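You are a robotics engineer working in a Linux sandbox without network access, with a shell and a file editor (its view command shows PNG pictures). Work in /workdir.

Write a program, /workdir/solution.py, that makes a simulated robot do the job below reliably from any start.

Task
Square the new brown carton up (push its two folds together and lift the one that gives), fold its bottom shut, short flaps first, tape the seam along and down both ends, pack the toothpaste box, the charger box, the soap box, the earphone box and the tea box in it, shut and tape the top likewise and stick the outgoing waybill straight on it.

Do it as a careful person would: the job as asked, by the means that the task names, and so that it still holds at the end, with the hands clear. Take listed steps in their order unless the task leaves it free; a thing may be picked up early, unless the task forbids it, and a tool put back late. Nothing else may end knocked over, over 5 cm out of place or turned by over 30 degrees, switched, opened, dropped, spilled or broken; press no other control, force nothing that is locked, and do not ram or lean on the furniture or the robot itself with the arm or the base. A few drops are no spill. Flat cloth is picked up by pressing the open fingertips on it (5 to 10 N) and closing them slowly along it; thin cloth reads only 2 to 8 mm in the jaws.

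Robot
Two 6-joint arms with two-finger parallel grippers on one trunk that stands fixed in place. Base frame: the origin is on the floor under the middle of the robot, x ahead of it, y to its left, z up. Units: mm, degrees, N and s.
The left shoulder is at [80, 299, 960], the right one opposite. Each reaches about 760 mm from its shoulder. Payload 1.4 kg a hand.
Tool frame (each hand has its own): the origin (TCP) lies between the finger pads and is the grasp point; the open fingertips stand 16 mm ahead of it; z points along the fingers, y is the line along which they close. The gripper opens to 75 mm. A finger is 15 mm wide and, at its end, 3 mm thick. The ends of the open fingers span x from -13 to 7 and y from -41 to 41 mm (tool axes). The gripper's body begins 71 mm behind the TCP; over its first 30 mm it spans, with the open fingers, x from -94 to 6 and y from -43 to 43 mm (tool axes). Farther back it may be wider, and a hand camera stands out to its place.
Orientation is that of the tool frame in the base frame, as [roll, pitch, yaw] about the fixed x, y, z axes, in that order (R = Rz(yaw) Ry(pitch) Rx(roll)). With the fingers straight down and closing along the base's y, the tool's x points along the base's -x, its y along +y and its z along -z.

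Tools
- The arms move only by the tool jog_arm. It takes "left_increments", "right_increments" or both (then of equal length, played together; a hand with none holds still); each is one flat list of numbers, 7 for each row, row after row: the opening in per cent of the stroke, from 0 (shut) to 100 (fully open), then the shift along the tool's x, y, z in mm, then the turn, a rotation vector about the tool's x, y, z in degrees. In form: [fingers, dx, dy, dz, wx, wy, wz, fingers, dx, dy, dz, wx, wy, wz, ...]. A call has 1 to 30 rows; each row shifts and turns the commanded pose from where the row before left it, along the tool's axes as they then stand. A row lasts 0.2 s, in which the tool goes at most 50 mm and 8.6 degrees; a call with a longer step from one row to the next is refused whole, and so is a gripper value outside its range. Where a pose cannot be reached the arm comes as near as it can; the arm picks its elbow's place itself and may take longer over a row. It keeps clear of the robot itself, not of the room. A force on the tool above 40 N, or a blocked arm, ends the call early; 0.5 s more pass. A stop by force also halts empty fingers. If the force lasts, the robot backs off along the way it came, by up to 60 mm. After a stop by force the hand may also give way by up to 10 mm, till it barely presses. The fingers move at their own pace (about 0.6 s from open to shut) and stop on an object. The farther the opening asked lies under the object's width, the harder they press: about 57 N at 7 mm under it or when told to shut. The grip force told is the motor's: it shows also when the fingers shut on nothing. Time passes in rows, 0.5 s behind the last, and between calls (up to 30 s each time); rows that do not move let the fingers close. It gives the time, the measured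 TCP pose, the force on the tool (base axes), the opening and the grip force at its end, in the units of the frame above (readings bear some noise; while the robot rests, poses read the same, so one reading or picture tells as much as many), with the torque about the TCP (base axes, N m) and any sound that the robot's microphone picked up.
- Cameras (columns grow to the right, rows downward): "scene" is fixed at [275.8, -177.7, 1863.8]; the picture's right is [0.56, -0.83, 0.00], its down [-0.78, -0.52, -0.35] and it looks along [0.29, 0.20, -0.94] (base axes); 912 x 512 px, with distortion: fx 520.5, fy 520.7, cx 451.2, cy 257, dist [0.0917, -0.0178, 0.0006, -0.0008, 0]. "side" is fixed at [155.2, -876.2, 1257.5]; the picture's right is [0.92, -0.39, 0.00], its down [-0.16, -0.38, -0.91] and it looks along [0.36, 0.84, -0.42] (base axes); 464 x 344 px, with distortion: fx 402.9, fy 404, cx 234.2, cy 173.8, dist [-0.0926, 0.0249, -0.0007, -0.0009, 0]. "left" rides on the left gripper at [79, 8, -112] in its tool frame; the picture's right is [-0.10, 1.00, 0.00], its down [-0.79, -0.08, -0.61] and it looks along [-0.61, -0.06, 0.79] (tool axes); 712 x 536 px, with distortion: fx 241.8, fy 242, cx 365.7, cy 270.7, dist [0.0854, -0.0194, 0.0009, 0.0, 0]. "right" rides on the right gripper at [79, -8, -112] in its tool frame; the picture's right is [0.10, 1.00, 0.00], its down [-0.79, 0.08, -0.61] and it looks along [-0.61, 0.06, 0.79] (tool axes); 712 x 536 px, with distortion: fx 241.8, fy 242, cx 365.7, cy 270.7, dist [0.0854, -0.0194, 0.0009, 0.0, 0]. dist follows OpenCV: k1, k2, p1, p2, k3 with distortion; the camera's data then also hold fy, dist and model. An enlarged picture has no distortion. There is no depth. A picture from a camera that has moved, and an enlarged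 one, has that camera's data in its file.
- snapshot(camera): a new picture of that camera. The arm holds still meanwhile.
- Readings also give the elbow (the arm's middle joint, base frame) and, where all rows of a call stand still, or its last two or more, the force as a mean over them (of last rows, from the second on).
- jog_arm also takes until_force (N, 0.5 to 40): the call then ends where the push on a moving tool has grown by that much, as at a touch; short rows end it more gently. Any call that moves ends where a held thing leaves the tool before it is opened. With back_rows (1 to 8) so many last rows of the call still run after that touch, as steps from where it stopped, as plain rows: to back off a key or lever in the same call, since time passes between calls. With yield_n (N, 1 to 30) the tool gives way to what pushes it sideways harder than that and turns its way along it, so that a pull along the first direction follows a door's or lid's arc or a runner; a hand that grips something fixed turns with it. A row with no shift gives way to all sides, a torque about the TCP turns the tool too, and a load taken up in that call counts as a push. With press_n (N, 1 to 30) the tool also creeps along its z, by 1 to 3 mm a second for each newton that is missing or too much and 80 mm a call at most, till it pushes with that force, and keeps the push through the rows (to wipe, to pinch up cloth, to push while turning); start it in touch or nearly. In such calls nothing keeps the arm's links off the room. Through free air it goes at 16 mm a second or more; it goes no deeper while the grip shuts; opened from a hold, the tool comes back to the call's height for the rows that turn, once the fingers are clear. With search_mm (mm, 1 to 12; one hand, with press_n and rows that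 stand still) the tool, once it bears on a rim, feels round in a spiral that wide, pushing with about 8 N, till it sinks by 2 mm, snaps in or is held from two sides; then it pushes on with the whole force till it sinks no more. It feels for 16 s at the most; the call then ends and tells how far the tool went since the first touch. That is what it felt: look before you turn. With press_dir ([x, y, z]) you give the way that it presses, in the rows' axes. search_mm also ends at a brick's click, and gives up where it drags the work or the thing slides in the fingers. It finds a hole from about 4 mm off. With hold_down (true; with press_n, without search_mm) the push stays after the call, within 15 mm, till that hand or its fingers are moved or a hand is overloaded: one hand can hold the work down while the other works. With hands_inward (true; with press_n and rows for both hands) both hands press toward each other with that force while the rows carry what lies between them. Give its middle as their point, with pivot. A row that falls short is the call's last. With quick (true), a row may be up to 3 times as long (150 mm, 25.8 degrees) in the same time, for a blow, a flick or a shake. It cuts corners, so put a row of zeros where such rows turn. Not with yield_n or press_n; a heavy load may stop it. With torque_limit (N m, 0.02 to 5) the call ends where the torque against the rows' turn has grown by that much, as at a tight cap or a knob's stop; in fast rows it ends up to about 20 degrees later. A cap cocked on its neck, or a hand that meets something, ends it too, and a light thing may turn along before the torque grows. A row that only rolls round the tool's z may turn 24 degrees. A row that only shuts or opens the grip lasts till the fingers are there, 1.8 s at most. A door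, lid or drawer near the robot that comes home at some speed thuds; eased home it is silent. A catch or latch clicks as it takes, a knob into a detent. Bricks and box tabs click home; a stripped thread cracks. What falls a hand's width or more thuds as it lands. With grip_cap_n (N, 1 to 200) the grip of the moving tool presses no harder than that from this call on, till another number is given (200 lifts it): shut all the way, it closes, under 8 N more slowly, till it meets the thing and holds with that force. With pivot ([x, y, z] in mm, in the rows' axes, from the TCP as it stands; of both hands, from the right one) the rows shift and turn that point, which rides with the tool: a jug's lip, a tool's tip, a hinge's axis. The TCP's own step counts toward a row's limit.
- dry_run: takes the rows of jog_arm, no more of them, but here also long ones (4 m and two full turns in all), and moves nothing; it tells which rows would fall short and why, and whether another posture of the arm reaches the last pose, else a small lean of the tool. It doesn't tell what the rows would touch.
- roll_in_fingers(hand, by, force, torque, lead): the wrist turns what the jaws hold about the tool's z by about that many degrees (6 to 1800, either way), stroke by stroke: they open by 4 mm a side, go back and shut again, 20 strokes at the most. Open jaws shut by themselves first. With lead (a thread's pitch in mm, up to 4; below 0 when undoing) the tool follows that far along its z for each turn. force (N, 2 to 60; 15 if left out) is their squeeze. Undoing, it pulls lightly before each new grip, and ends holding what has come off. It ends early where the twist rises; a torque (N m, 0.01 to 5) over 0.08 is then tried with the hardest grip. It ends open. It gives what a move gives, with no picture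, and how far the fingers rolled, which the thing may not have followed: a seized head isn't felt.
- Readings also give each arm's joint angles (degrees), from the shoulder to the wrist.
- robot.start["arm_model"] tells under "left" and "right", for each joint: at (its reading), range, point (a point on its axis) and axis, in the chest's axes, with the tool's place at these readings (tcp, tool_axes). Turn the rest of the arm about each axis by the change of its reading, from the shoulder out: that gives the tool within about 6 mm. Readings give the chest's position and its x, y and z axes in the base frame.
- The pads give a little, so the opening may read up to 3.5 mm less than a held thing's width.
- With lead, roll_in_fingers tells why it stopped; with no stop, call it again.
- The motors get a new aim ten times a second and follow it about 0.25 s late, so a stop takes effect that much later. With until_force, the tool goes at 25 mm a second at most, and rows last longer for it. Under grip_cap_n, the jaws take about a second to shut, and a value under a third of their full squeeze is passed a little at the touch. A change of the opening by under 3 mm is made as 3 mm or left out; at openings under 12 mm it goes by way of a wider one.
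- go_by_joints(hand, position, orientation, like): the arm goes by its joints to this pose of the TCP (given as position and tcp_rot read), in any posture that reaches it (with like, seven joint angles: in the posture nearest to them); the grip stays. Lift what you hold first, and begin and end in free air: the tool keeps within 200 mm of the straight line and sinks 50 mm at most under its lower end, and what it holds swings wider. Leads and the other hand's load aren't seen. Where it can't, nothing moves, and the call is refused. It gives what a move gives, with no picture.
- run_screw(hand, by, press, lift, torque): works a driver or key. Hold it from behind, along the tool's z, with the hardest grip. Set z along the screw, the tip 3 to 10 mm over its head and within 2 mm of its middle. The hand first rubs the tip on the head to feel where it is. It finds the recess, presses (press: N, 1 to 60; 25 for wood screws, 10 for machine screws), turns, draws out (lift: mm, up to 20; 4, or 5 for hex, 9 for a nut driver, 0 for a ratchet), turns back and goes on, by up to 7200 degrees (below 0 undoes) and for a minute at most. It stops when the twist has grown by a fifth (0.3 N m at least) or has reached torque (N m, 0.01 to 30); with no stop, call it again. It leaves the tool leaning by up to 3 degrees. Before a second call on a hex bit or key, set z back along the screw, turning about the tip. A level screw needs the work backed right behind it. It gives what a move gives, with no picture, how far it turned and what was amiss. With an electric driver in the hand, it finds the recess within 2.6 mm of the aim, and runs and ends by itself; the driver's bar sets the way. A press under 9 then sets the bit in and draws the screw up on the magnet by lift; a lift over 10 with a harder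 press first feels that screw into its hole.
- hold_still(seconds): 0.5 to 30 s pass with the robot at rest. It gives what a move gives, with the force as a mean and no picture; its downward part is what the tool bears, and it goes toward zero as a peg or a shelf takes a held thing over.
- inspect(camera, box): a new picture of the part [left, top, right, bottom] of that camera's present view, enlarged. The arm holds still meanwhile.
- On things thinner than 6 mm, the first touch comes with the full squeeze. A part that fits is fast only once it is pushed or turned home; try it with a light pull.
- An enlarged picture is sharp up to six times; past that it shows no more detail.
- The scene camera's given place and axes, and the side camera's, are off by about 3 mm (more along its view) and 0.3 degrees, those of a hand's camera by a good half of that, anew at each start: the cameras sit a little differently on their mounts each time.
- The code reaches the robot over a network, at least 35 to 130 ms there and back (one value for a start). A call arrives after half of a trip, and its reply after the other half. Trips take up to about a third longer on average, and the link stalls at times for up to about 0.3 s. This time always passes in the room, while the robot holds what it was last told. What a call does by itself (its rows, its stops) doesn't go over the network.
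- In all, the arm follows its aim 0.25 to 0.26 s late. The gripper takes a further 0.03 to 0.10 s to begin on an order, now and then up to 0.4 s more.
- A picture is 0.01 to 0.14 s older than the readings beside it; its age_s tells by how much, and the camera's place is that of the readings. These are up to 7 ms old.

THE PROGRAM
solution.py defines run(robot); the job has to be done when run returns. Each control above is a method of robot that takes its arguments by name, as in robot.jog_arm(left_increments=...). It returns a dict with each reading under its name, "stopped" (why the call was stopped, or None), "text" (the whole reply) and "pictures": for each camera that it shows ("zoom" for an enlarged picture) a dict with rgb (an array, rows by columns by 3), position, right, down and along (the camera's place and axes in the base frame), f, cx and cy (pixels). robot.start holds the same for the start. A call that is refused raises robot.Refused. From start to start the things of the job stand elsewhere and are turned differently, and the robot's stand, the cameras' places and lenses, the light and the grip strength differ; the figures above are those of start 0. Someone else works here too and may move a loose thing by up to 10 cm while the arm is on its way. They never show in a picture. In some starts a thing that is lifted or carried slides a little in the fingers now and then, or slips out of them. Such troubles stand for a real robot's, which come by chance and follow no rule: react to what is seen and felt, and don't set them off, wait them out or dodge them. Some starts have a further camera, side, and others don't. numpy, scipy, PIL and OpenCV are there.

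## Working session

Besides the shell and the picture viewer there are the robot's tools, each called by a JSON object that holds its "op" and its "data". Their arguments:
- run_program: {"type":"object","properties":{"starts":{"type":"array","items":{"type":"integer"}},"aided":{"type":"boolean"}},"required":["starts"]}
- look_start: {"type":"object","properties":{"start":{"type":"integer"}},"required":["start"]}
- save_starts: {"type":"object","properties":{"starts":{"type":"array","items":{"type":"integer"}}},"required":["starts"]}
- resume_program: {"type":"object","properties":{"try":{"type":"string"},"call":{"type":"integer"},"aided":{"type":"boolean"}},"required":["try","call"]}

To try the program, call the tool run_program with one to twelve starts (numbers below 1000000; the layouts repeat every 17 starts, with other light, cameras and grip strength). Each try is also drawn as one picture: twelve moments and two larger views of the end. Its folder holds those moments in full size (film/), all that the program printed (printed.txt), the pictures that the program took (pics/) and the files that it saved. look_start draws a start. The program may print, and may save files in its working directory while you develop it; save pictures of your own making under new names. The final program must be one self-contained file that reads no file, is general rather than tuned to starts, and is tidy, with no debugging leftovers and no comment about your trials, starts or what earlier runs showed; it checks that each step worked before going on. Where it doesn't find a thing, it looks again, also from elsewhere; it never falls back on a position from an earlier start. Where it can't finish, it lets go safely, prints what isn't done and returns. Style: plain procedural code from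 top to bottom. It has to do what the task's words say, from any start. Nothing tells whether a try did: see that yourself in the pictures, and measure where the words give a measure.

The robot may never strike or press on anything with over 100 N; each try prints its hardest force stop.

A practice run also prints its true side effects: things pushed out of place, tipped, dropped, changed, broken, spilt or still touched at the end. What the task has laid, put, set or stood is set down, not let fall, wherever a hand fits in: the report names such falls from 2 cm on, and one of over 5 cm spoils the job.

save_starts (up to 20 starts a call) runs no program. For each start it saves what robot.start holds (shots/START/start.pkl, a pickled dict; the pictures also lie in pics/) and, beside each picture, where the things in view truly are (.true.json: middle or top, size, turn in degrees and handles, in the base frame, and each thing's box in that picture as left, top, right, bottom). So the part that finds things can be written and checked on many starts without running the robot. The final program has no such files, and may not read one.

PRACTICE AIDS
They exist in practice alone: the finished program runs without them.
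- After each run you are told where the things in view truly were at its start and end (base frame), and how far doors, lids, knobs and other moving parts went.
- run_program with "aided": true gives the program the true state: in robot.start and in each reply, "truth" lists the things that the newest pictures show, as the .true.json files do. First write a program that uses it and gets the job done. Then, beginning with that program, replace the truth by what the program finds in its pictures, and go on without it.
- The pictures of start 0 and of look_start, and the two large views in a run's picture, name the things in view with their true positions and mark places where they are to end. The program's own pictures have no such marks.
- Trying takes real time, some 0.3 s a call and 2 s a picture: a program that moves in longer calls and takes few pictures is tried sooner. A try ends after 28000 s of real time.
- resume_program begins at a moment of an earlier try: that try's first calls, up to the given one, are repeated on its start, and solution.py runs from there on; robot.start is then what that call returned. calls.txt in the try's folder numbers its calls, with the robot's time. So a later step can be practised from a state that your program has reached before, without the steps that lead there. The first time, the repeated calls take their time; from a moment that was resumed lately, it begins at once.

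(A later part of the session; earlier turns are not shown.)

View /workdir/shots/0/pics/000_scene.png

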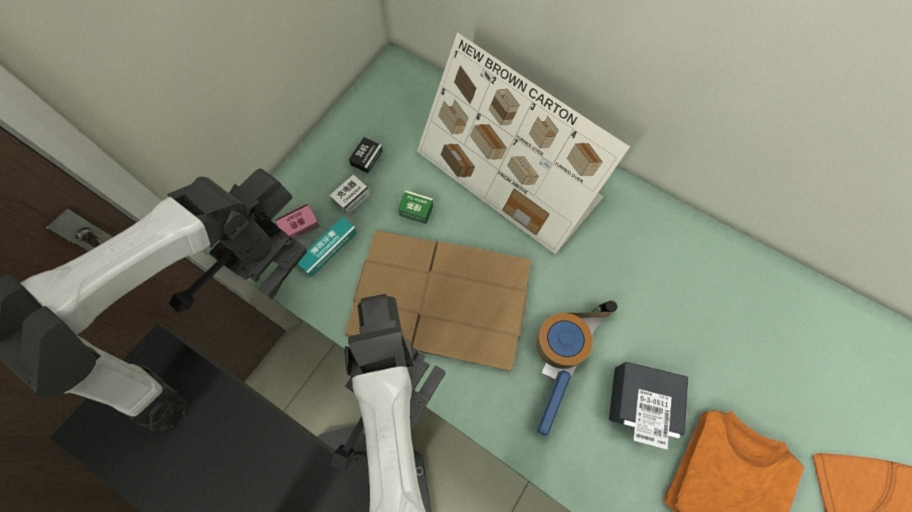

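```bash
cd /workdir; mkdir -p view; python3 -c "
from PIL import Image, ImageDraw
for k,rng in enumerate([range(1,7),range(7,13),range(13,17)]):
    W=Image.new('RGB',(912*2,512*3))
    for i,s in enumerate(rng):
        im=Image.open(f'shots/{s}/pics/000_scene.png').convert('RGB')
        ImageDraw.Draw(im).text((5,5),f'start {s} {im.size}',fill=(255,0,0))
        W.paste(im,((i%2)*912,(i//2)*512))
    W.save(f'view/m{k}.png')
"
python3 -c "
import json,pickle
for s in range(17):
    d=pickle.load(open(f'/workdir/shots/{s}/start.pkl','rb'))
    T={}
    for c in d['pictures']:
        for t in json.load(open(f'/workdir/shots/{s}/pics/000_{c}.true.json'))['things']: T[t['name']]=t
    print(s, list(d['pictures']), d['pictures']['scene']['position'], d['pictures']['scene']['f'], d['chest position'], d['left_position'], d['right_position'])
    for n,t in T.items():
        if 'size' in t: print('     ',n,t.get('centre',t.get('top')),t['size'],t['yaw'])
"
```

```text
0 ['scene', 'right', 'left', 'side'] [ 275.8 -177.7 1863.8] 520.5 [0.1, 0.0, 960.1] [321.8, 281.4, 965.1] [270.7, -30.8, 966.8]
      new brown carton [505.0, 99.0, 752.0] [220.0, 101.0, 4.0] -68.0
      toothpaste box [484.0, 305.0, 767.0] [145.0, 40.0, 34.0] -7.0
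      new brown carton inside [463.0, 82.0, 828.0] [208.0, 138.0] -68.0
      charger box [617.0, 342.0, 767.0] [75.0, 52.0, 34.0] -9.0
      soap box [493.0, 398.0, 765.0] [80.0, 52.0, 30.0] 154.0
      earphone box [725.0, 379.0, 764.0] [72.0, 50.0, 28.0] 6.0
      tea box [676.0, 196.0, 770.0] [68.0, 50.0, 40.0] 105.0
      outgoing waybill [545.0, -448.0, 825.0] [60.0, 94.0, 0.0] -69.0
1 ['scene', 'right', 'left', 'side'] [ 181.9  284.1 1821.7] 572.3 [0.2, 0.1, 960.1] [299.1, 259.2, 964.5] [272.9, 8.1, 967.1]
      toothpaste box [337.0, 377.0, 767.0] [145.0, 40.0, 34.0] -102.0
      new brown carton inside [498.0, 149.0, 828.0] [208.0, 138.0] -103.0
      charger box [432.0, 334.0, 767.0] [75.0, 52.0, 34.0] -159.0
      soap box [501.0, 439.0, 765.0] [80.0, 52.0, 30.0] 71.0
      earphone box [554.0, 339.0, 764.0] [72.0, 50.0, 28.0] 0.0
      tea box [604.0, 479.0, 770.0] [68.0, 50.0, 40.0] -55.0
      outgoing waybill [537.0, -392.0, 825.0] [60.0, 94.0, 0.0] -95.0
      blue tape gun [524.0, -218.0, 779.0] [307.0, 125.0, 58.0] -2.0
2 ['scene', 'right', 'left', 'side'] [ 325.6   65.5 1889.2] 640.2 [0.2, -0.0, 960.0] [294.9, 267.1, 965.4] [275.7, 8.6, 966.5]
      toothpaste box [387.0, 363.0, 767.0] [145.0, 40.0, 34.0] 108.0
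      new brown carton inside [465.0, 152.0, 828.0] [208.0, 138.0] -91.0
      charger box [661.0, 464.0, 767.0] [75.0, 52.0, 34.0] -62.0
      soap box [537.0, 459.0, 765.0] [80.0, 52.0, 30.0] -123.0
      earphone box [710.0, 148.0, 764.0] [72.0, 50.0, 28.0] 177.0
      tea box [566.0, 330.0, 770.0] [68.0, 50.0, 40.0] 38.0
      outgoing waybill [380.0, -389.0, 825.0] [60.0, 94.0, 0.0] -87.0
3 ['scene', 'right', 'left', 'side'] [ 195.4   87.1 1877.2] 572.3 [0.1, 0.2, 960.1] [327.1, 222.9, 965.6] [287.6, -420.6, 964.5]
      new brown carton [364.0, 23.0, 752.0] [220.0, 101.0, 4.0] -71.0
      toothpaste box [408.0, 337.0, 767.0] [145.0, 40.0, 34.0] 174.0
      new brown carton inside [322.0, 9.0, 828.0] [208.0, 138.0] -71.0
      charger box [341.0, 250.0, 767.0] [75.0, 52.0, 34.0] -30.0
      soap box [429.0, 431.0, 765.0] [80.0, 52.0, 30.0] 87.0
      earphone box [642.0, 289.0, 764.0] [72.0, 50.0, 28.0] 58.0
      tea box [592.0, 41.0, 770.0] [68.0, 50.0, 40.0] 61.0
      outgoing waybill [311.0, -490.0, 825.0] [60.0, 94.0, 0.0] -94.0
      label feeder [347.0, -492.0, 787.0] [120.0, 118.0, 75.0] -94.0
      blue tape gun [448.0, -284.0, 779.0] [307.0, 125.0, 58.0] 11.0
4 ['scene', 'right', 'left', 'side'] [ 611.9  -29.5 1876.9] 559.9 [0.0, -0.1, 960.0] [279.1, 282.3, 964.7] [273.2, 3.8, 966.6]
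      new brown carton [405.0, 90.0, 752.0] [220.0, 101.0, 4.0] -77.0
      toothpaste box [390.0, 443.0, 767.0] [145.0, 40.0, 34.0] 91.0
      new brown carton inside [362.0, 80.0, 828.0] [208.0, 138.0] -77.0
      charger box [570.0, 260.0, 767.0] [75.0, 52.0, 34.0] -102.0
      soap box [353.0, 283.0, 765.0] [80.0, 52.0, 30.0] 115.0
      earphone box [509.0, 402.0, 764.0] [72.0, 50.0, 28.0] 91.0
      tea box [612.0, 418.0, 770.0] [68.0, 50.0, 40.0] -145.0
      outgoing waybill [386.0, -434.0, 825.0] [60.0, 94.0, 0.0] -78.0
5 ['scene', 'right', 'left', 'side'] [ 549.4  143.1 2204.9] 673.0 [-0.0, -0.1, 959.8] [293.9, 262.5, 965.5] [271.7, -42.3, 966.2]
      new brown carton [350.0, 60.0, 752.0] [220.0, 101.0, 4.0] -90.0
      toothpaste box [250.0, 403.0, 767.0] [145.0, 40.0, 34.0] -106.0
      new brown carton inside [305.0, 60.0, 828.0] [208.0, 138.0] -90.0
      charger box [538.0, 76.0, 767.0] [75.0, 52.0, 34.0] -22.0
      soap box [374.0, 387.0, 765.0] [80.0, 52.0, 30.0] 83.0
      earphone box [506.0, 279.0, 764.0] [72.0, 50.0, 28.0] 173.0
      tea box [236.0, 237.0, 770.0] [68.0, 50.0, 40.0] -86.0
      outgoing waybill [340.0, -455.0, 825.0] [60.0, 94.0, 0.0] -90.0
6 ['scene', 'right', 'left', 'side'] [  58.2   75.7 2252.7] 673.0 [0.1, 0.1, 960.1] [342.3, 273.3, 965.6] [297.2, -399.9, 984.4]
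      new brown carton [407.0, 63.0, 752.0] [220.0, 101.0, 4.0] -73.0
      toothpaste box [563.0, 281.0, 767.0] [145.0, 40.0, 34.0] -107.0
      new brown carton inside [364.0, 50.0, 828.0] [208.0, 138.0] -73.0
      charger box [656.0, 434.0, 767.0] [75.0, 52.0, 34.0] 131.0
      soap box [689.0, 286.0, 765.0] [80.0, 52.0, 30.0] 119.0
      earphone box [405.0, 430.0, 764.0] [72.0, 50.0, 28.0] 159.0
      tea box [399.0, 265.0, 770.0] [68.0, 50.0, 40.0] -89.0
      outgoing waybill [353.0, -494.0, 825.0] [60.0, 94.0, 0.0] -83.0
      label feeder [389.0, -490.0, 787.0] [120.0, 118.0, 75.0] -83.0
      blue tape gun [480.0, -325.0, 779.0] [307.0, 125.0, 58.0] -3.0
7 ['scene', 'right', 'left', 'side'] [  59.3  149.7 1843.4] 631.9 [-0.0, 0.1, 959.9] [322.5, 409.6, 965.6] [272.9, -8.2, 967.1]
      new brown carton [351.0, 118.0, 752.0] [220.0, 101.0, 4.0] -98.0
      toothpaste box [257.0, 386.0, 767.0] [145.0, 40.0, 34.0] 73.0
      new brown carton inside [307.0, 124.0, 828.0] [208.0, 138.0] -98.0
      charger box [368.0, 294.0, 767.0] [75.0, 52.0, 34.0] 155.0
      soap box [396.0, 424.0, 765.0] [80.0, 52.0, 30.0] -115.0
      earphone box [592.0, 277.0, 764.0] [72.0, 50.0, 28.0] -49.0
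      tea box [546.0, 425.0, 770.0] [68.0, 50.0, 40.0] 71.0
      outgoing waybill [471.0, -422.0, 825.0] [60.0, 94.0, 0.0] -103.0
8 ['scene', 'right', 'left', 'side'] [ 157.3  401.1 1823.4] 543.9 [0.1, 0.2, 960.1] [254.3, 378.3, 965.8] [274.0, 4.9, 968.8]
      new brown carton [366.0, 127.0, 752.0] [220.0, 101.0, 4.0] -100.0
      toothpaste box [290.0, 407.0, 767.0] [145.0, 40.0, 34.0] 110.0
      new brown carton inside [322.0, 135.0, 829.0] [208.0, 138.0] -100.0
      charger box [393.0, 397.0, 767.0] [75.0, 52.0, 34.0] -82.0
      soap box [471.0, 513.0, 765.0] [80.0, 52.0, 30.0] 105.0
      earphone box [586.0, 466.0, 764.0] [72.0, 50.0, 28.0] 48.0
      tea box [513.0, 292.0, 770.0] [68.0, 50.0, 40.0] 4.0
      outgoing waybill [274.0, -367.0, 825.0] [60.0, 94.0, 0.0] -85.0
9 ['scene', 'right', 'left', 'side'] [ -32.6  -76.8 1830.9] 673.0 [-0.1, 0.1, 960.1] [295.5, 300.3, 965.1] [276.7, -0.6, 967.1]
      new brown carton [302.0, 110.0, 752.0] [220.0, 101.0, 4.0] -77.0
      toothpaste box [207.0, 385.0, 767.0] [145.0, 40.0, 34.0] 70.0
      new brown carton inside [259.0, 100.0, 828.0] [208.0, 138.0] -77.0
      charger box [523.0, 171.0, 767.0] [75.0, 52.0, 34.0] -101.0
      soap box [308.0, 459.0, 765.0] [80.0, 52.0, 30.0] -104.0
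      earphone box [311.0, 332.0, 764.0] [72.0, 50.0, 28.0] 179.0
      tea box [420.0, 348.0, 770.0] [68.0, 50.0, 40.0] 105.0
      outgoing waybill [217.0, -445.0, 825.0] [60.0, 94.0, 0.0] -86.0
10 ['scene', 'right', 'left', 'side'] [ 167.6  194.  2205.8] 673.0 [0.1, 0.1, 960.1] [312.8, 244.9, 1024.5] [272.5, -6.5, 966.8]
      new brown carton [478.0, 118.0, 752.0] [220.0, 101.0, 4.0] -89.0
      toothpaste box [331.0, 329.0, 767.0] [145.0, 40.0, 34.0] -89.0
      new brown carton inside [433.0, 118.0, 828.0] [208.0, 138.0] -89.0
      charger box [673.0, 205.0, 767.0] [75.0, 52.0, 34.0] 64.0
      soap box [715.0, 365.0, 765.0] [80.0, 52.0, 30.0] 126.0
      earphone box [451.0, 366.0, 764.0] [72.0, 50.0, 28.0] -98.0
      tea box [541.0, 412.0, 770.0] [68.0, 50.0, 40.0] -83.0
      outgoing waybill [457.0, -440.0, 825.0] [60.0, 94.0, 0.0] -91.0
11 ['scene', 'right', 'left', 'side'] [ 711.6   65.6 2213.5] 673.0 [-0.2, -0.0, 960.0] [337.7, 272.8, 965.5] [273.1, -31.6, 986.5]
      new brown carton [408.0, 67.0, 752.0] [220.0, 101.0, 4.0] -105.0
      toothpaste box [276.0, 359.0, 767.0] [145.0, 40.0, 34.0] 95.0
      new brown carton inside [365.0, 79.0, 828.0] [208.0, 138.0] -105.0
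      charger box [364.0, 342.0, 767.0] [75.0, 52.0, 34.0] -57.0
      soap box [566.0, 417.0, 765.0] [80.0, 52.0, 30.0] -71.0
      earphone box [491.0, 239.0, 764.0] [72.0, 50.0, 28.0] 88.0
      tea box [453.0, 465.0, 770.0] [68.0, 50.0, 40.0] 150.0
      outgoing waybill [359.0, -446.0, 825.0] [60.0, 94.0, 0.0] -64.0
12 ['scene', 'right', 'left', 'side'] [ 497.   -47.4 1884.5] 533.8 [-0.2, 0.0, 960.0] [286.0, 170.2, 1029.6] [270.4, -35.2, 966.4]
      new brown carton [400.0, 10.0, 752.0] [220.0, 101.0, 4.0] -90.0
      toothpaste box [410.0, 199.0, 767.0] [145.0, 40.0, 34.0] -15.0
      new brown carton inside [355.0, 10.0, 828.0] [208.0, 138.0] -90.0
      charger box [437.0, 389.0, 767.0] [75.0, 52.0, 34.0] -44.0
      soap box [403.0, 290.0, 765.0] [80.0, 52.0, 30.0] 5.0
      earphone box [576.0, 178.0, 764.0] [72.0, 50.0, 28.0] 97.0
      tea box [312.0, 344.0, 770.0] [68.0, 50.0, 40.0] -112.0
      outgoing waybill [390.0, -505.0, 825.0] [60.0, 94.0, 0.0] -90.0
13 ['scene', 'right', 'left', 'side'] [  43.1  359.4 2168. ] 673.0 [0.2, -0.1, 959.9] [309.0, 340.9, 965.2] [271.9, -12.5, 966.5]
      new brown carton [381.0, 122.0, 752.0] [220.0, 101.0, 4.0] -77.0
      toothpaste box [364.0, 427.0, 767.0] [145.0, 40.0, 34.0] -64.0
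      new brown carton inside [338.0, 112.0, 828.0] [208.0, 138.0] -77.0
      charger box [571.0, 468.0, 767.0] [75.0, 52.0, 34.0] -26.0
      soap box [629.0, 335.0, 765.0] [80.0, 52.0, 30.0] -42.0
      earphone box [556.0, 224.0, 764.0] [72.0, 50.0, 28.0] 77.0
      tea box [671.0, 159.0, 770.0] [68.0, 50.0, 40.0] -74.0
      outgoing waybill [379.0, -427.0, 825.0] [60.0, 94.0, 0.0] -78.0
14 ['scene', 'right', 'left', 'side'] [  50.5  103.6 2218.1] 673.0 [0.0, 0.3, 960.0] [306.7, 319.7, 1009.8] [272.6, -28.8, 966.0]
      new brown carton [400.0, 110.0, 752.0] [220.0, 101.0, 4.0] -90.0
      toothpaste box [300.0, 350.0, 767.0] [145.0, 40.0, 34.0] -87.0
      new brown carton inside [355.0, 110.0, 828.0] [208.0, 138.0] -90.0
      charger box [580.0, 115.0, 767.0] [75.0, 52.0, 34.0] 153.0
      soap box [403.0, 390.0, 765.0] [80.0, 52.0, 30.0] 5.0
      earphone box [608.0, 253.0, 764.0] [72.0, 50.0, 28.0] -71.0
      tea box [545.0, 479.0, 770.0] [68.0, 50.0, 40.0] 30.0
      outgoing waybill [390.0, -405.0, 825.0] [60.0, 94.0, 0.0] -90.0
15 ['scene', 'right', 'left', 'side'] [ 127.   285.3 1833.6] 673.0 [-0.2, -0.1, 960.0] [300.5, 259.9, 965.1] [272.8, -6.0, 991.3]
      new brown carton [382.0, 56.0, 752.0] [220.0, 101.0, 4.0] -83.0
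      toothpaste box [326.0, 326.0, 767.0] [145.0, 40.0, 34.0] -137.0
      new brown carton inside [338.0, 51.0, 828.0] [208.0, 138.0] -83.0
      charger box [459.0, 268.0, 767.0] [75.0, 52.0, 34.0] 134.0
      soap box [463.0, 440.0, 765.0] [80.0, 52.0, 30.0] 146.0
      earphone box [587.0, 210.0, 764.0] [72.0, 50.0, 28.0] -173.0
      tea box [592.0, 393.0, 770.0] [68.0, 50.0, 40.0] 4.0
      outgoing waybill [456.0, -478.0, 825.0] [60.0, 94.0, 0.0] -85.0
16 ['scene', 'right', 'left', 'side'] [ 295.   243.4 1838.7] 531.6 [-0.2, -0.0, 960.0] [305.4, 253.0, 964.9] [272.7, 2.4, 967.4]
      new brown carton [500.0, 110.0, 752.0] [220.0, 101.0, 4.0] -90.0
      toothpaste box [378.0, 442.0, 767.0] [145.0, 40.0, 34.0] -103.0
      new brown carton inside [455.0, 110.0, 828.0] [208.0, 138.0] -90.0
      charger box [420.0, 312.0, 767.0] [75.0, 52.0, 34.0] 28.0
      soap box [568.0, 400.0, 765.0] [80.0, 52.0, 30.0] 120.0
      earphone box [683.0, 219.0, 764.0] [72.0, 50.0, 28.0] 124.0
      tea box [666.0, 398.0, 770.0] [68.0, 50.0, 40.0] -55.0
      outgoing waybill [490.0, -405.0, 825.0] [60.0, 94.0, 0.0] -90.0
```

View /workdir/view/m0.png

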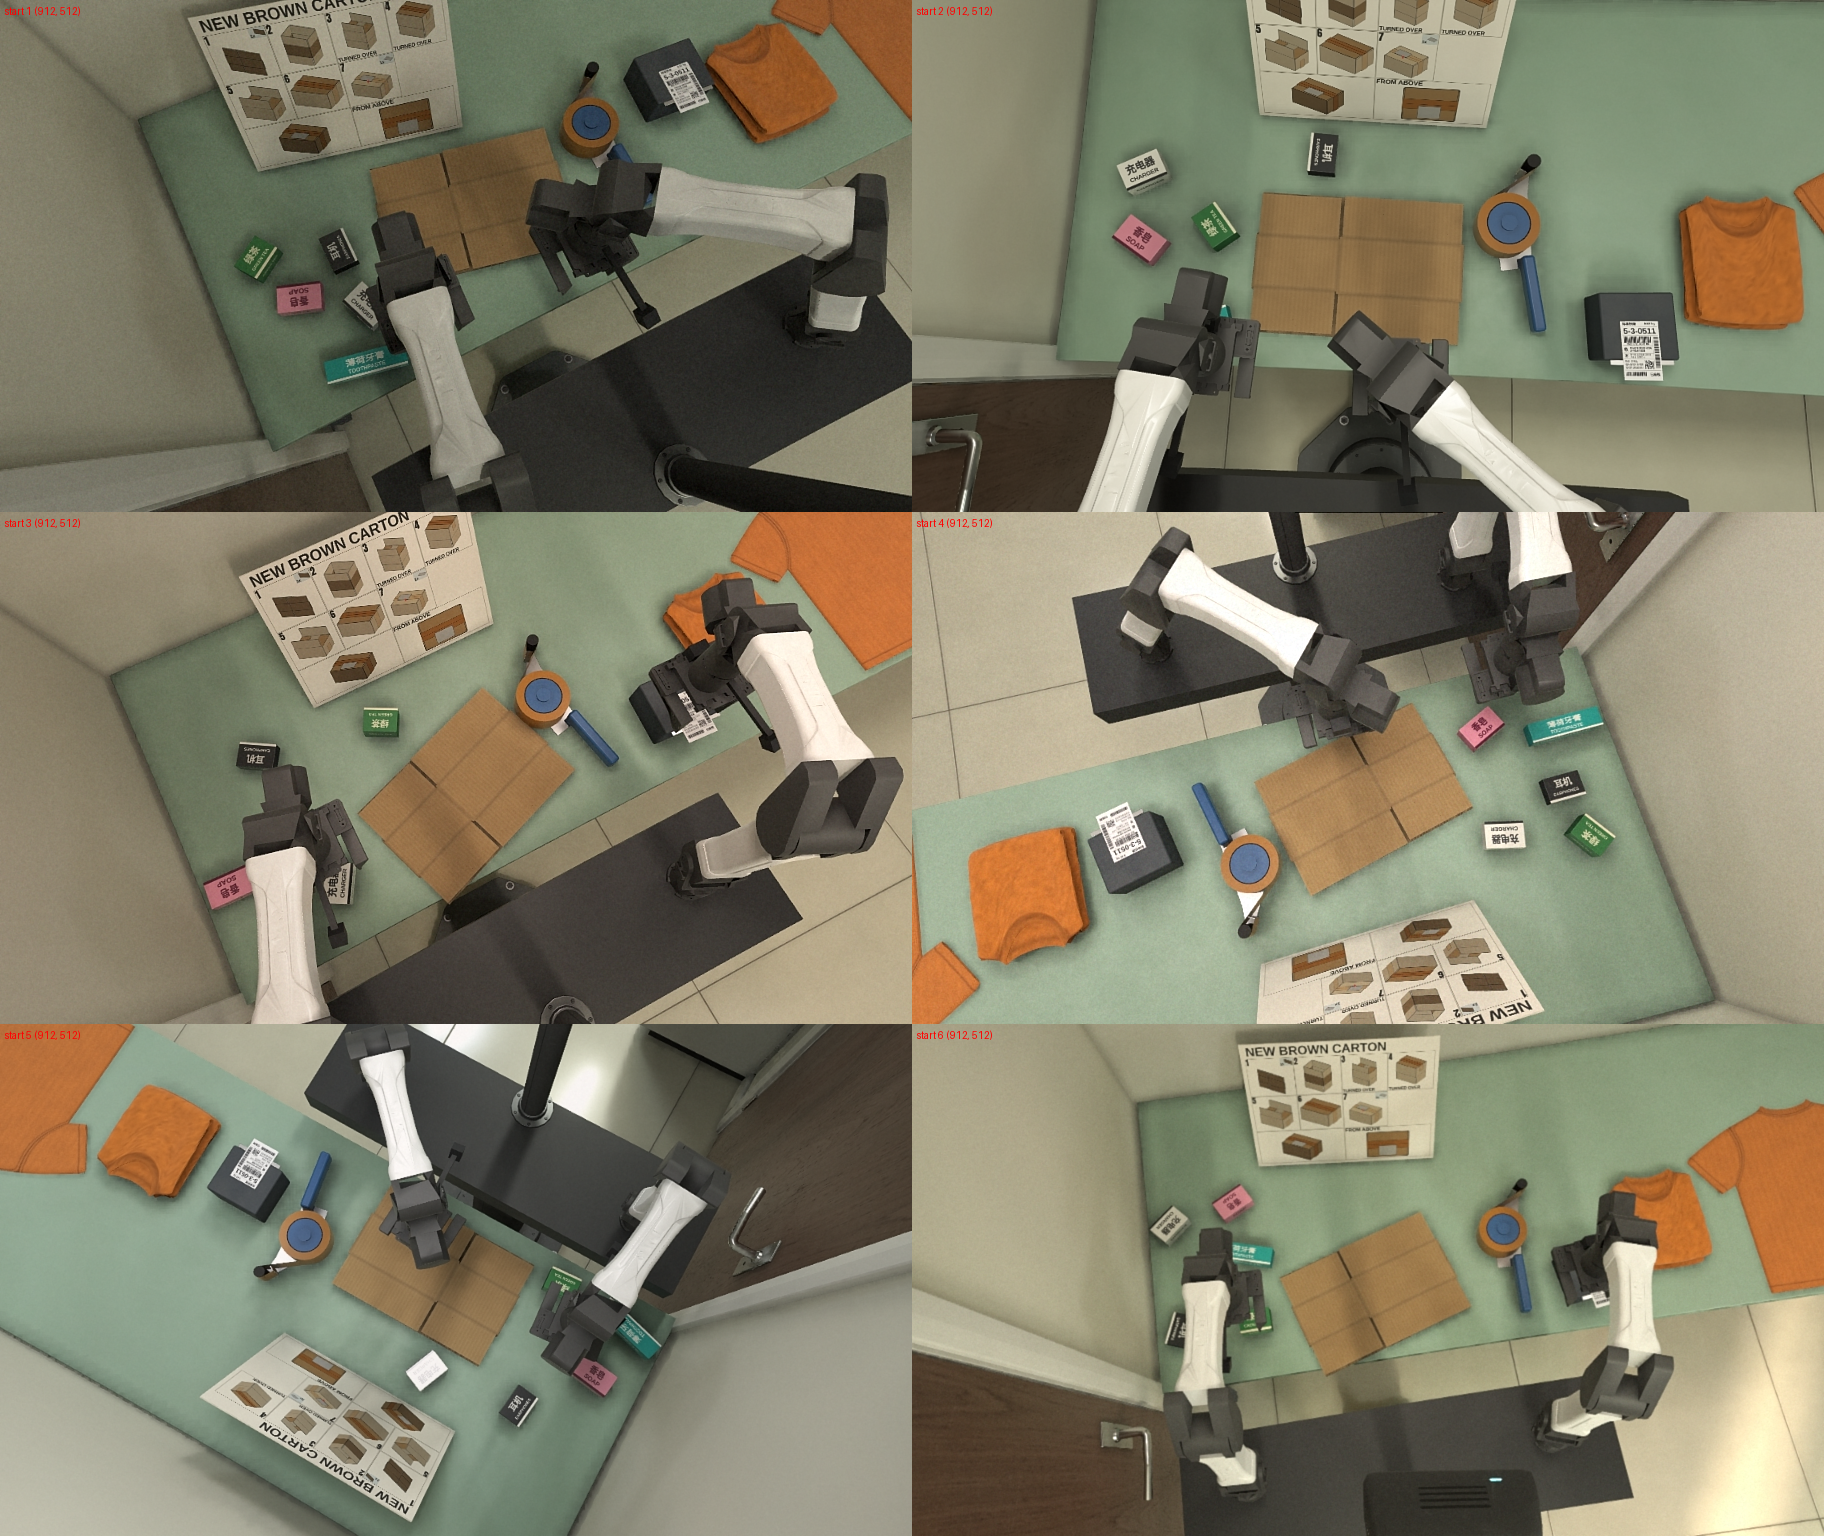

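```bash
cd /workdir; cat > solution.py <<'EOF'
import numpy as np, time, os
from PIL import Image
def run(robot):
    print(os.getcwd(), [a for a in dir(robot) if not a.startswith('_')])
    print(robot.start.keys())
    for t in robot.start.get('truth', []): print(t)
    def z(cam, box, name):
        t=time.time()
        r = robot.inspect(camera=cam, box=box)
        p = r['pictures']['zoom']
        print(name, p['rgb'].shape, {k:v for k,v in p.items() if k!='rgb'}, r['text'], time.time()-t)
        Image.fromarray(p['rgb']).save(name+'.png')
    z('scene',[410,20,640,260],'card')
    z('scene',[430,50,530,150],'card1')
    z('scene',[500,100,620,200],'card2')
    z('scene',[430,110,560,240],'card3')
    z('scene',[520,290,640,445],'gun')
    z('scene',[600,350,700,460],'feeder')
    z('side',[270,190,380,270],'gun_side')
    z('side',[300,230,400,330],'feeder_side')
    z('side',[150,160,310,245],'carton_side')
    z('side',[280,60,400,210],'card_side')
EOF
```

```text
(no output)
```

{"op": "run_program", "data": {"starts": [0], "aided": true}}

```text
start 0: the program ran to its end; ended at 3 s after 10 calls; force stops 0; side effects: none; picture: runs/002_start0/film.png
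truly, at the start (base frame, mm): new brown carton middle [505.0, 99.0, 752.0], turned -68.0 degrees; toothpaste box middle [484.0, 305.0, 767.0], turned -7.0 degrees; new brown carton inside top [463.0, 82.0, 828.0], turned -68.0 degrees; charger box middle [617.0, 342.0, 767.0], turned -9.0 degrees; soap box middle [493.0, 398.0, 765.0], turned 154.0 degrees; earphone box middle [725.0, 379.0, 764.0], turned 6.0 degrees; tea box middle [676.0, 196.0, 770.0], turned 105.0 degrees; outgoing waybill middle [545.0, -448.0, 825.0], turned -69.0 degrees; new brown carton front bottom flap middle [422.0, 66.0, 752.0], turned to 0.0 degrees (shut 90.0, open 0.0); new brown carton left bottom flap middle [413.0, 100.0, 758.0], turned to 0.0 degrees (shut 90.0, open 0.0); new brown carton back bottom flap middle [478.0, -74.0, 761.0], turned to 0.0 degrees (shut 90.0, open 0.0); new brown carton left wall middle [492.0, 131.0, 758.0], turned to 2.0 degrees (shut 90.0, open 0.0); new brown carton right bottom flap middle [495.0, -105.0, 754.0], turned to -0.0 degrees (shut 90.0, open 0.0); door lever middle [189.0, 572.0, 1021.0], turned to -0.0 degrees (shut 0.0, open 40.0); new brown carton left top flap middle [571.0, 163.0, 758.0], turned to 0.0 degrees (shut 90.0, open 0.0); new brown carton back wall middle [560.0, -41.0, 761.0], turned to 178.0 degrees (shut 90.0, open 0.0)
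truly, at the end (base frame, mm): new brown carton middle [505.0, 99.0, 752.0], turned -68.0 degrees; toothpaste box middle [484.0, 305.0, 767.0], turned -7.0 degrees; new brown carton inside top [463.0, 82.0, 828.0], turned -68.0 degrees; charger box middle [617.0, 342.0, 767.0], turned -9.0 degrees; soap box middle [493.0, 398.0, 765.0], turned 154.0 degrees; earphone box middle [725.0, 379.0, 764.0], turned 6.0 degrees; tea box middle [676.0, 196.0, 770.0], turned 105.0 degrees; outgoing waybill middle [545.0, -448.0, 825.0], turned -69.0 degrees; new brown carton front bottom flap middle [422.0, 66.0, 752.0], turned to 0.0 degrees (shut 90.0, open 0.0); new brown carton left bottom flap middle [413.0, 100.0, 758.0], turned to 0.0 degrees (shut 90.0, open 0.0); new brown carton back bottom flap middle [478.0, -74.0, 761.0], turned to 0.0 degrees (shut 90.0, open 0.0); new brown carton left wall middle [492.0, 131.0, 758.0], turned to 2.0 degrees (shut 90.0, open 0.0); new brown carton right bottom flap middle [495.0, -105.0, 754.0], turned to -0.0 degrees (shut 90.0, open 0.0); door lever middle [189.0, 572.0, 1021.0], turned to -0.0 degrees (shut 0.0, open 40.0); new brown carton left top flap middle [571.0, 163.0, 758.0], turned to 0.0 degrees (shut 90.0, open 0.0); new brown carton back wall middle [560.0, -41.0, 761.0], turned to 178.0 degrees (shut 90.0, open 0.0)
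truly, parts that move: new brown carton front bottom flap turns from 90 (shut) to 0 (open) degrees: 0 at the start, 0 to 0 on the way, 0 at the end; new brown carton left bottom flap turns from 90 (shut) to 0 (open) degrees: 0 at the start, 0 to 0 on the way, 0 at the end; new brown carton back bottom flap turns from 90 (shut) to 0 (open) degrees: 0 at the start, 0 to 0 on the way, 0 at the end; new brown carton left wall turns from 90 (shut) to 0 (open) degrees: 2 at the start, 2 to 2 on the way, 2 at the end; new brown carton right bottom flap turns from 90 (shut) to 0 (open) degrees: -0 at the start, -0 to -0 on the way, -0 at the end; door lever turns from 0 (shut) to 40 (open) degrees: -0 at the start, -0 to -0 on the way, -0 at the end; new brown carton left top flap turns from 90 (shut) to 0 (open) degrees: 0 at the start, 0 to 0 on the way, 0 at the end; new brown carton back wall turns from 90 (shut) to 0 (open) degrees: 178 at the start, 178 to 178 on the way, 178 at the end
 0.5564, -0.8309,  0.    ]), 'down': array([-0.7777, -0.5208, -0.3522]), 'along': array([ 0.2926,  0.196 , -0.9359]), 'f': 2694.7, 'cx': -102.2, 'cy': 805.9, 'age_s': 0.033} 5.18 times; it has an f, cx and cy of its own 0.541175127029419
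card3 (514, 912, 3) {'position': array([ 275.8, -177.7, 1863.8]), 'right': array([ 0.5564, -0.8309,  0.    ]), 'down': array([-0.7777, -0.5208, -0.3522]), 'along': array([ 0.2926,  0.196 , -0.9359]), 'f': 2072.5, 'cx': 282.3, 'cy': 581.2, 'age_s': 0.049} 3.98 times; it has an f, cx and cy of its own 0.555473804473877
gun (514, 912, 3) {'position': array([ 275.8, -177.7, 1863.8]), 'right': array([ 0.5564, -0.8309,  0.    ]), 'down': array([-0.7777, -0.5208, -0.3522]), 'along': array([ 0.2926,  0.196 , -0.9359]), 'f': 1748.8, 'cx': 28.1, 'cy': -109.4, 'age_s': 0.064} 3.36 times; it has an f, cx and cy of its own 0.6059396266937256
feeder (514, 912, 3) {'position': array([ 275.8, -177.7, 1863.8]), 'right': array([ 0.5564, -0.8309,  0.    ]), 'down': array([-0.7777, -0.5208, -0.3522]), 'along': array([ 0.2926,  0.196 , -0.9359]), 'f': 2476.4, 'cx': -471.2, 'cy': -432.9, 'age_s': 0.09} 4.76 times; it has an f, cx and cy of its own 0.5873992443084717
gun_side (348, 464, 3) {'position': array([ 155.2, -876.2, 1257.5]), 'right': array([ 0.9201, -0.3916,  0.    ]), 'down': array([-0.1629, -0.3826, -0.9094]), 'along': array([ 0.3562,  0.8368, -0.4159]), 'f': 1659.0, 'cx': -147.8, 'cy': -60.8, 'age_s': 0.074} 4.12 times; it has an f, cx and cy of its own 0.3281397819519043
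feeder_side (348, 464, 3) {'position': array([ 155.2, -876.2, 1257.5]), 'right': array([ 0.9201, -0.3916,  0.    ]), 'down': array([-0.1629, -0.3826, -0.9094]), 'along': array([ 0.3562,  0.8368, -0.4159]), 'f': 1344.3, 'cx': -163.7, 'cy': -188.1, 'age_s': 0.063} 3.34 times; it has an f, cx and cy of its own 0.29467248916625977
carton_side (348, 464, 3) {'position': array([ 155.2, -876.2, 1257.5]), 'right': array([ 0.9201, -0.3916,  0.    ]), 'down': array([-0.1629, -0.3826, -0.9094]), 'along': array([ 0.3562,  0.8368, -0.4159]), 'f': 1160.6, 'cx': 244.1, 'cy': 90.8, 'age_s': 0.042} 2.88 times; it has an f, cx and cy of its own 0.28842759132385254
card_side (348, 464, 3) {'position': array([ 155.2, -876.2, 1257.5]), 'right': array([ 0.9201, -0.3916,  0.    ]), 'down': array([-0.1629, -0.3826, -0.9094]), 'along': array([ 0.3562,  0.8368, -0.4159]), 'f': 917.3, 'cx': -13.6, 'cy': 264.0, 'age_s': 0.068} 2.28 times; it has an f, cx and cy of its own 0.26141858100891113
```

```bash
cd /workdir; ls -R runs | head -60; head -c 1500 runs/002_start0/printed.txt; cat runs/002_start0/calls.txt
```

```text
runs:
002_start0

runs/002_start0:
calls.txt
card.png
card1.png
card2.png
card3.png
card_side.png
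carton_side.png
feeder.png
feeder_side.png
film
film.png
gun.png
gun_side.png
pics
printed.txt
solution.py

runs/002_start0/film:
00_0s.png
01_0s.png
02_0s.png
03_0s.png
04_0s.png
05_0s.png
06_3s.png
07_3s.png
08_3s.png
09_3s.png
10_3s.png
11_3s.png

runs/002_start0/pics:
000_left.json
000_left.png
000_right.json
000_right.png
000_scene.json
000_scene.png
000_side.json
000_side.png
001_zoom.json
001_zoom.png
002_zoom.json
002_zoom.png
003_zoom.json
003_zoom.png
004_zoom.json
004_zoom.png
005_zoom.json
005_zoom.png
006_zoom.json
006_zoom.png
007_zoom.json
007_zoom.png
008_zoom.json
008_zoom.png
/workdir/runs/002_start0 ['Refused', 'start']
dict_keys(['stopped', 'text', 'clock', 'left_position', 'left_tcp_rot', 'left_contact_force', 'left_wrist_torque', 'left_finger_gap', 'left_grip_force', 'left_joint angles', 'left_elbow', 'right_position', 'right_tcp_rot', 'right_contact_force', 'right_wrist_torque', 'right_finger_gap', 'right_grip_force', 'right_joint angles', 'right_elbow', 'chest position', 'chest axes', 'truth', 'pictures', 'arm_model'])
{'name': 'new brown carton', 'centre': [505.0, 99.0, 752.0], 'size': [220.0, 101.0, 4.0], 'yaw': -68.0, 'tilt': 0, 'foot_top_z': [750.0, 753.0]}
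{'name': 'toothpaste box', 'centre': [484.0, 305.0, 767.0], 'size': [145.0, 40.0, 34.0], 'yaw': -7.0, 'tilt': 0, 'foot_top_z': [750.0, 784.0]}
{'name': 'new brown carton inside', 'top': [463.0, 82.0, 828.0], 'size': [208.0, 138.0], 'yaw': -68.0}
{'name': 'charger box', 'centre': [617.0, 342.0, 767.0], 'size': [75.0, 52.0, 34.0], 'yaw': -9.0, 'tilt': 0, 'foot_top_z': [750.0, 784.0]}
{'name': 'soap box', 'centre': [493.0, 398.0, 765.0], 'size': [80.0, 52.0, 30.0], 'yaw': 154.0, 'tilt': 0, 'foot_top_z': [750.0, 780.0]}
{'name': 'earphone box', 'centre': [725.0, 379.0, 764.0], 'size': [72.0, 50.0, 28.0], 'yaw': 6.0, 'tilt': 0, 'foot_top_z': [750.0, 778.0]}
{'name': 'tea box', 'centre': [676.0, 196.0, 770.0], 'size': [68.0, 50.0, 40.0], 'yaw': 105.0, 'tilt': 0, 'foot_top_z': [750.0, 790.0]}
{'name': 'outgoing waybill', 'centre': [545.0, -448.0, 825.0], 'size': [60.0, 94.0, 0.0], 'yaw': -691 0.1 s inspect
2 0.4 s inspect
3 0.8 s inspect
4 1.1 s inspect
5 1.5 s inspect
6 1.9 s inspect
7 2.2 s inspect
8 2.4 s inspect
9 2.6 s inspect
10 2.7 s inspect
```

View /workdir/runs/002_start0/film.png

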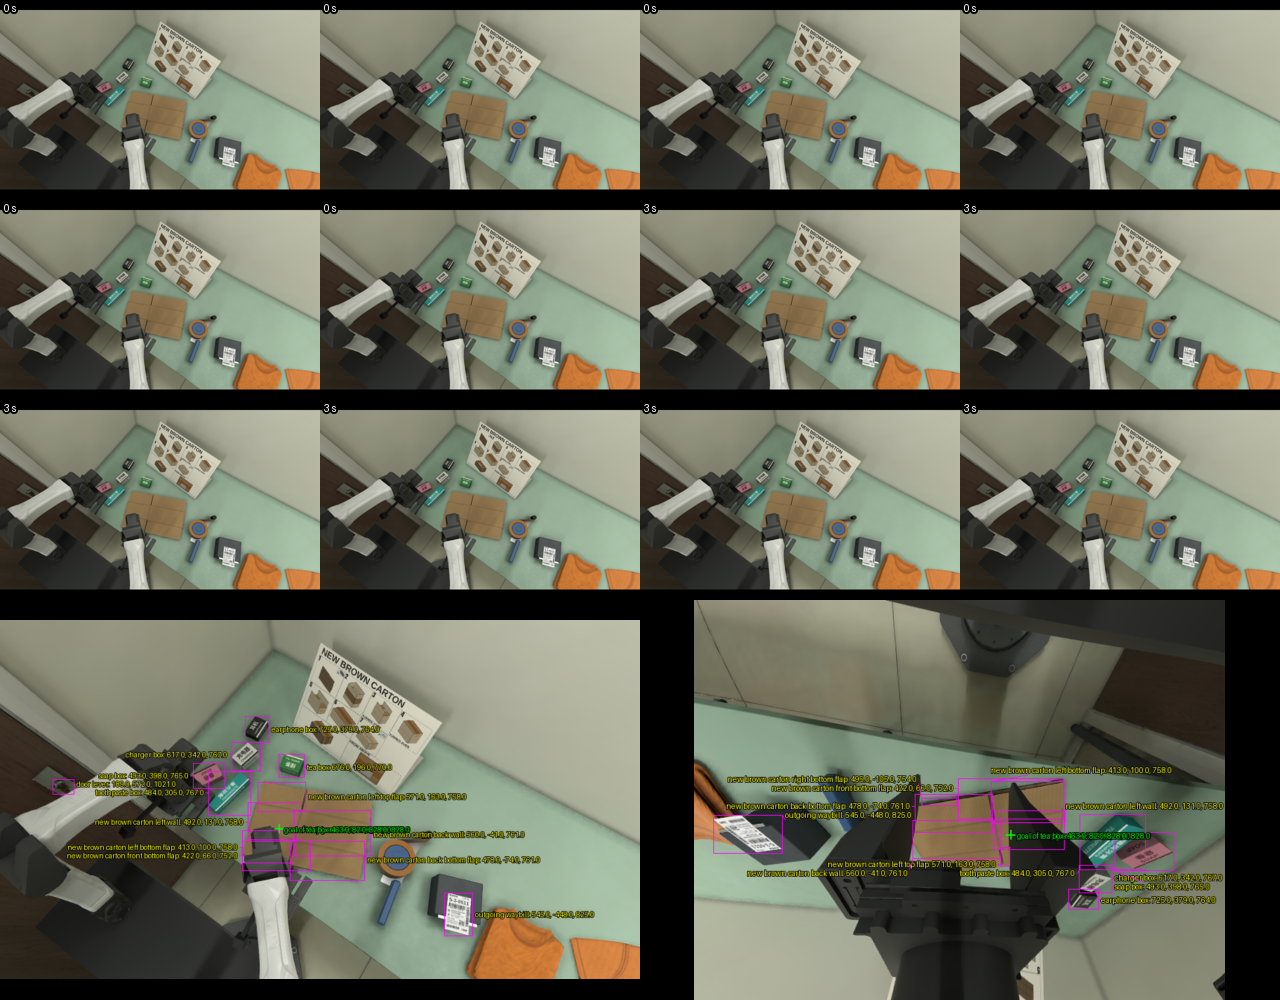

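```bash
cd /workdir; cat > mont.py <<'EOF'
import sys
from PIL import Image, ImageDraw
def mont(files, out, cols=2, w=None):
    ims=[Image.open(f).convert('RGB') for f in files]
    if w: ims=[im.resize((w,int(im.height*w/im.width)),Image.LANCZOS) for im in ims]
    cw=max(i.width for i in ims); ch=max(i.height for i in ims)
    rows=(len(ims)+cols-1)//cols
    W=Image.new('RGB',(cw*cols,ch*rows))
    for k,(im,f) in enumerate(zip(ims,files)):
        d=ImageDraw.Draw(im); t=f.split('/')[-1][:-4]
        d.rectangle([0,0,7*len(t)+4,13],fill=(0,0,0)); d.text((2,1),t,fill=(255,255,0))
        W.paste(im,((k%cols)*cw,(k//cols)*ch))
    W.save(out)
if __name__=='__main__':
    mont(sys.argv[4:], sys.argv[1], int(sys.argv[2]), int(sys.argv[3]) or None)
EOF
R=runs/002_start0; python3 mont.py view/a.png 2 0 $R/card.png $R/card1.png $R/card2.png $R/card3.png;  python3 mont.py view/b.png 2 800 $R/gun.png $R/feeder.png $R/gun_side.png $R/feeder_side.png
```

```text
(no output)
```

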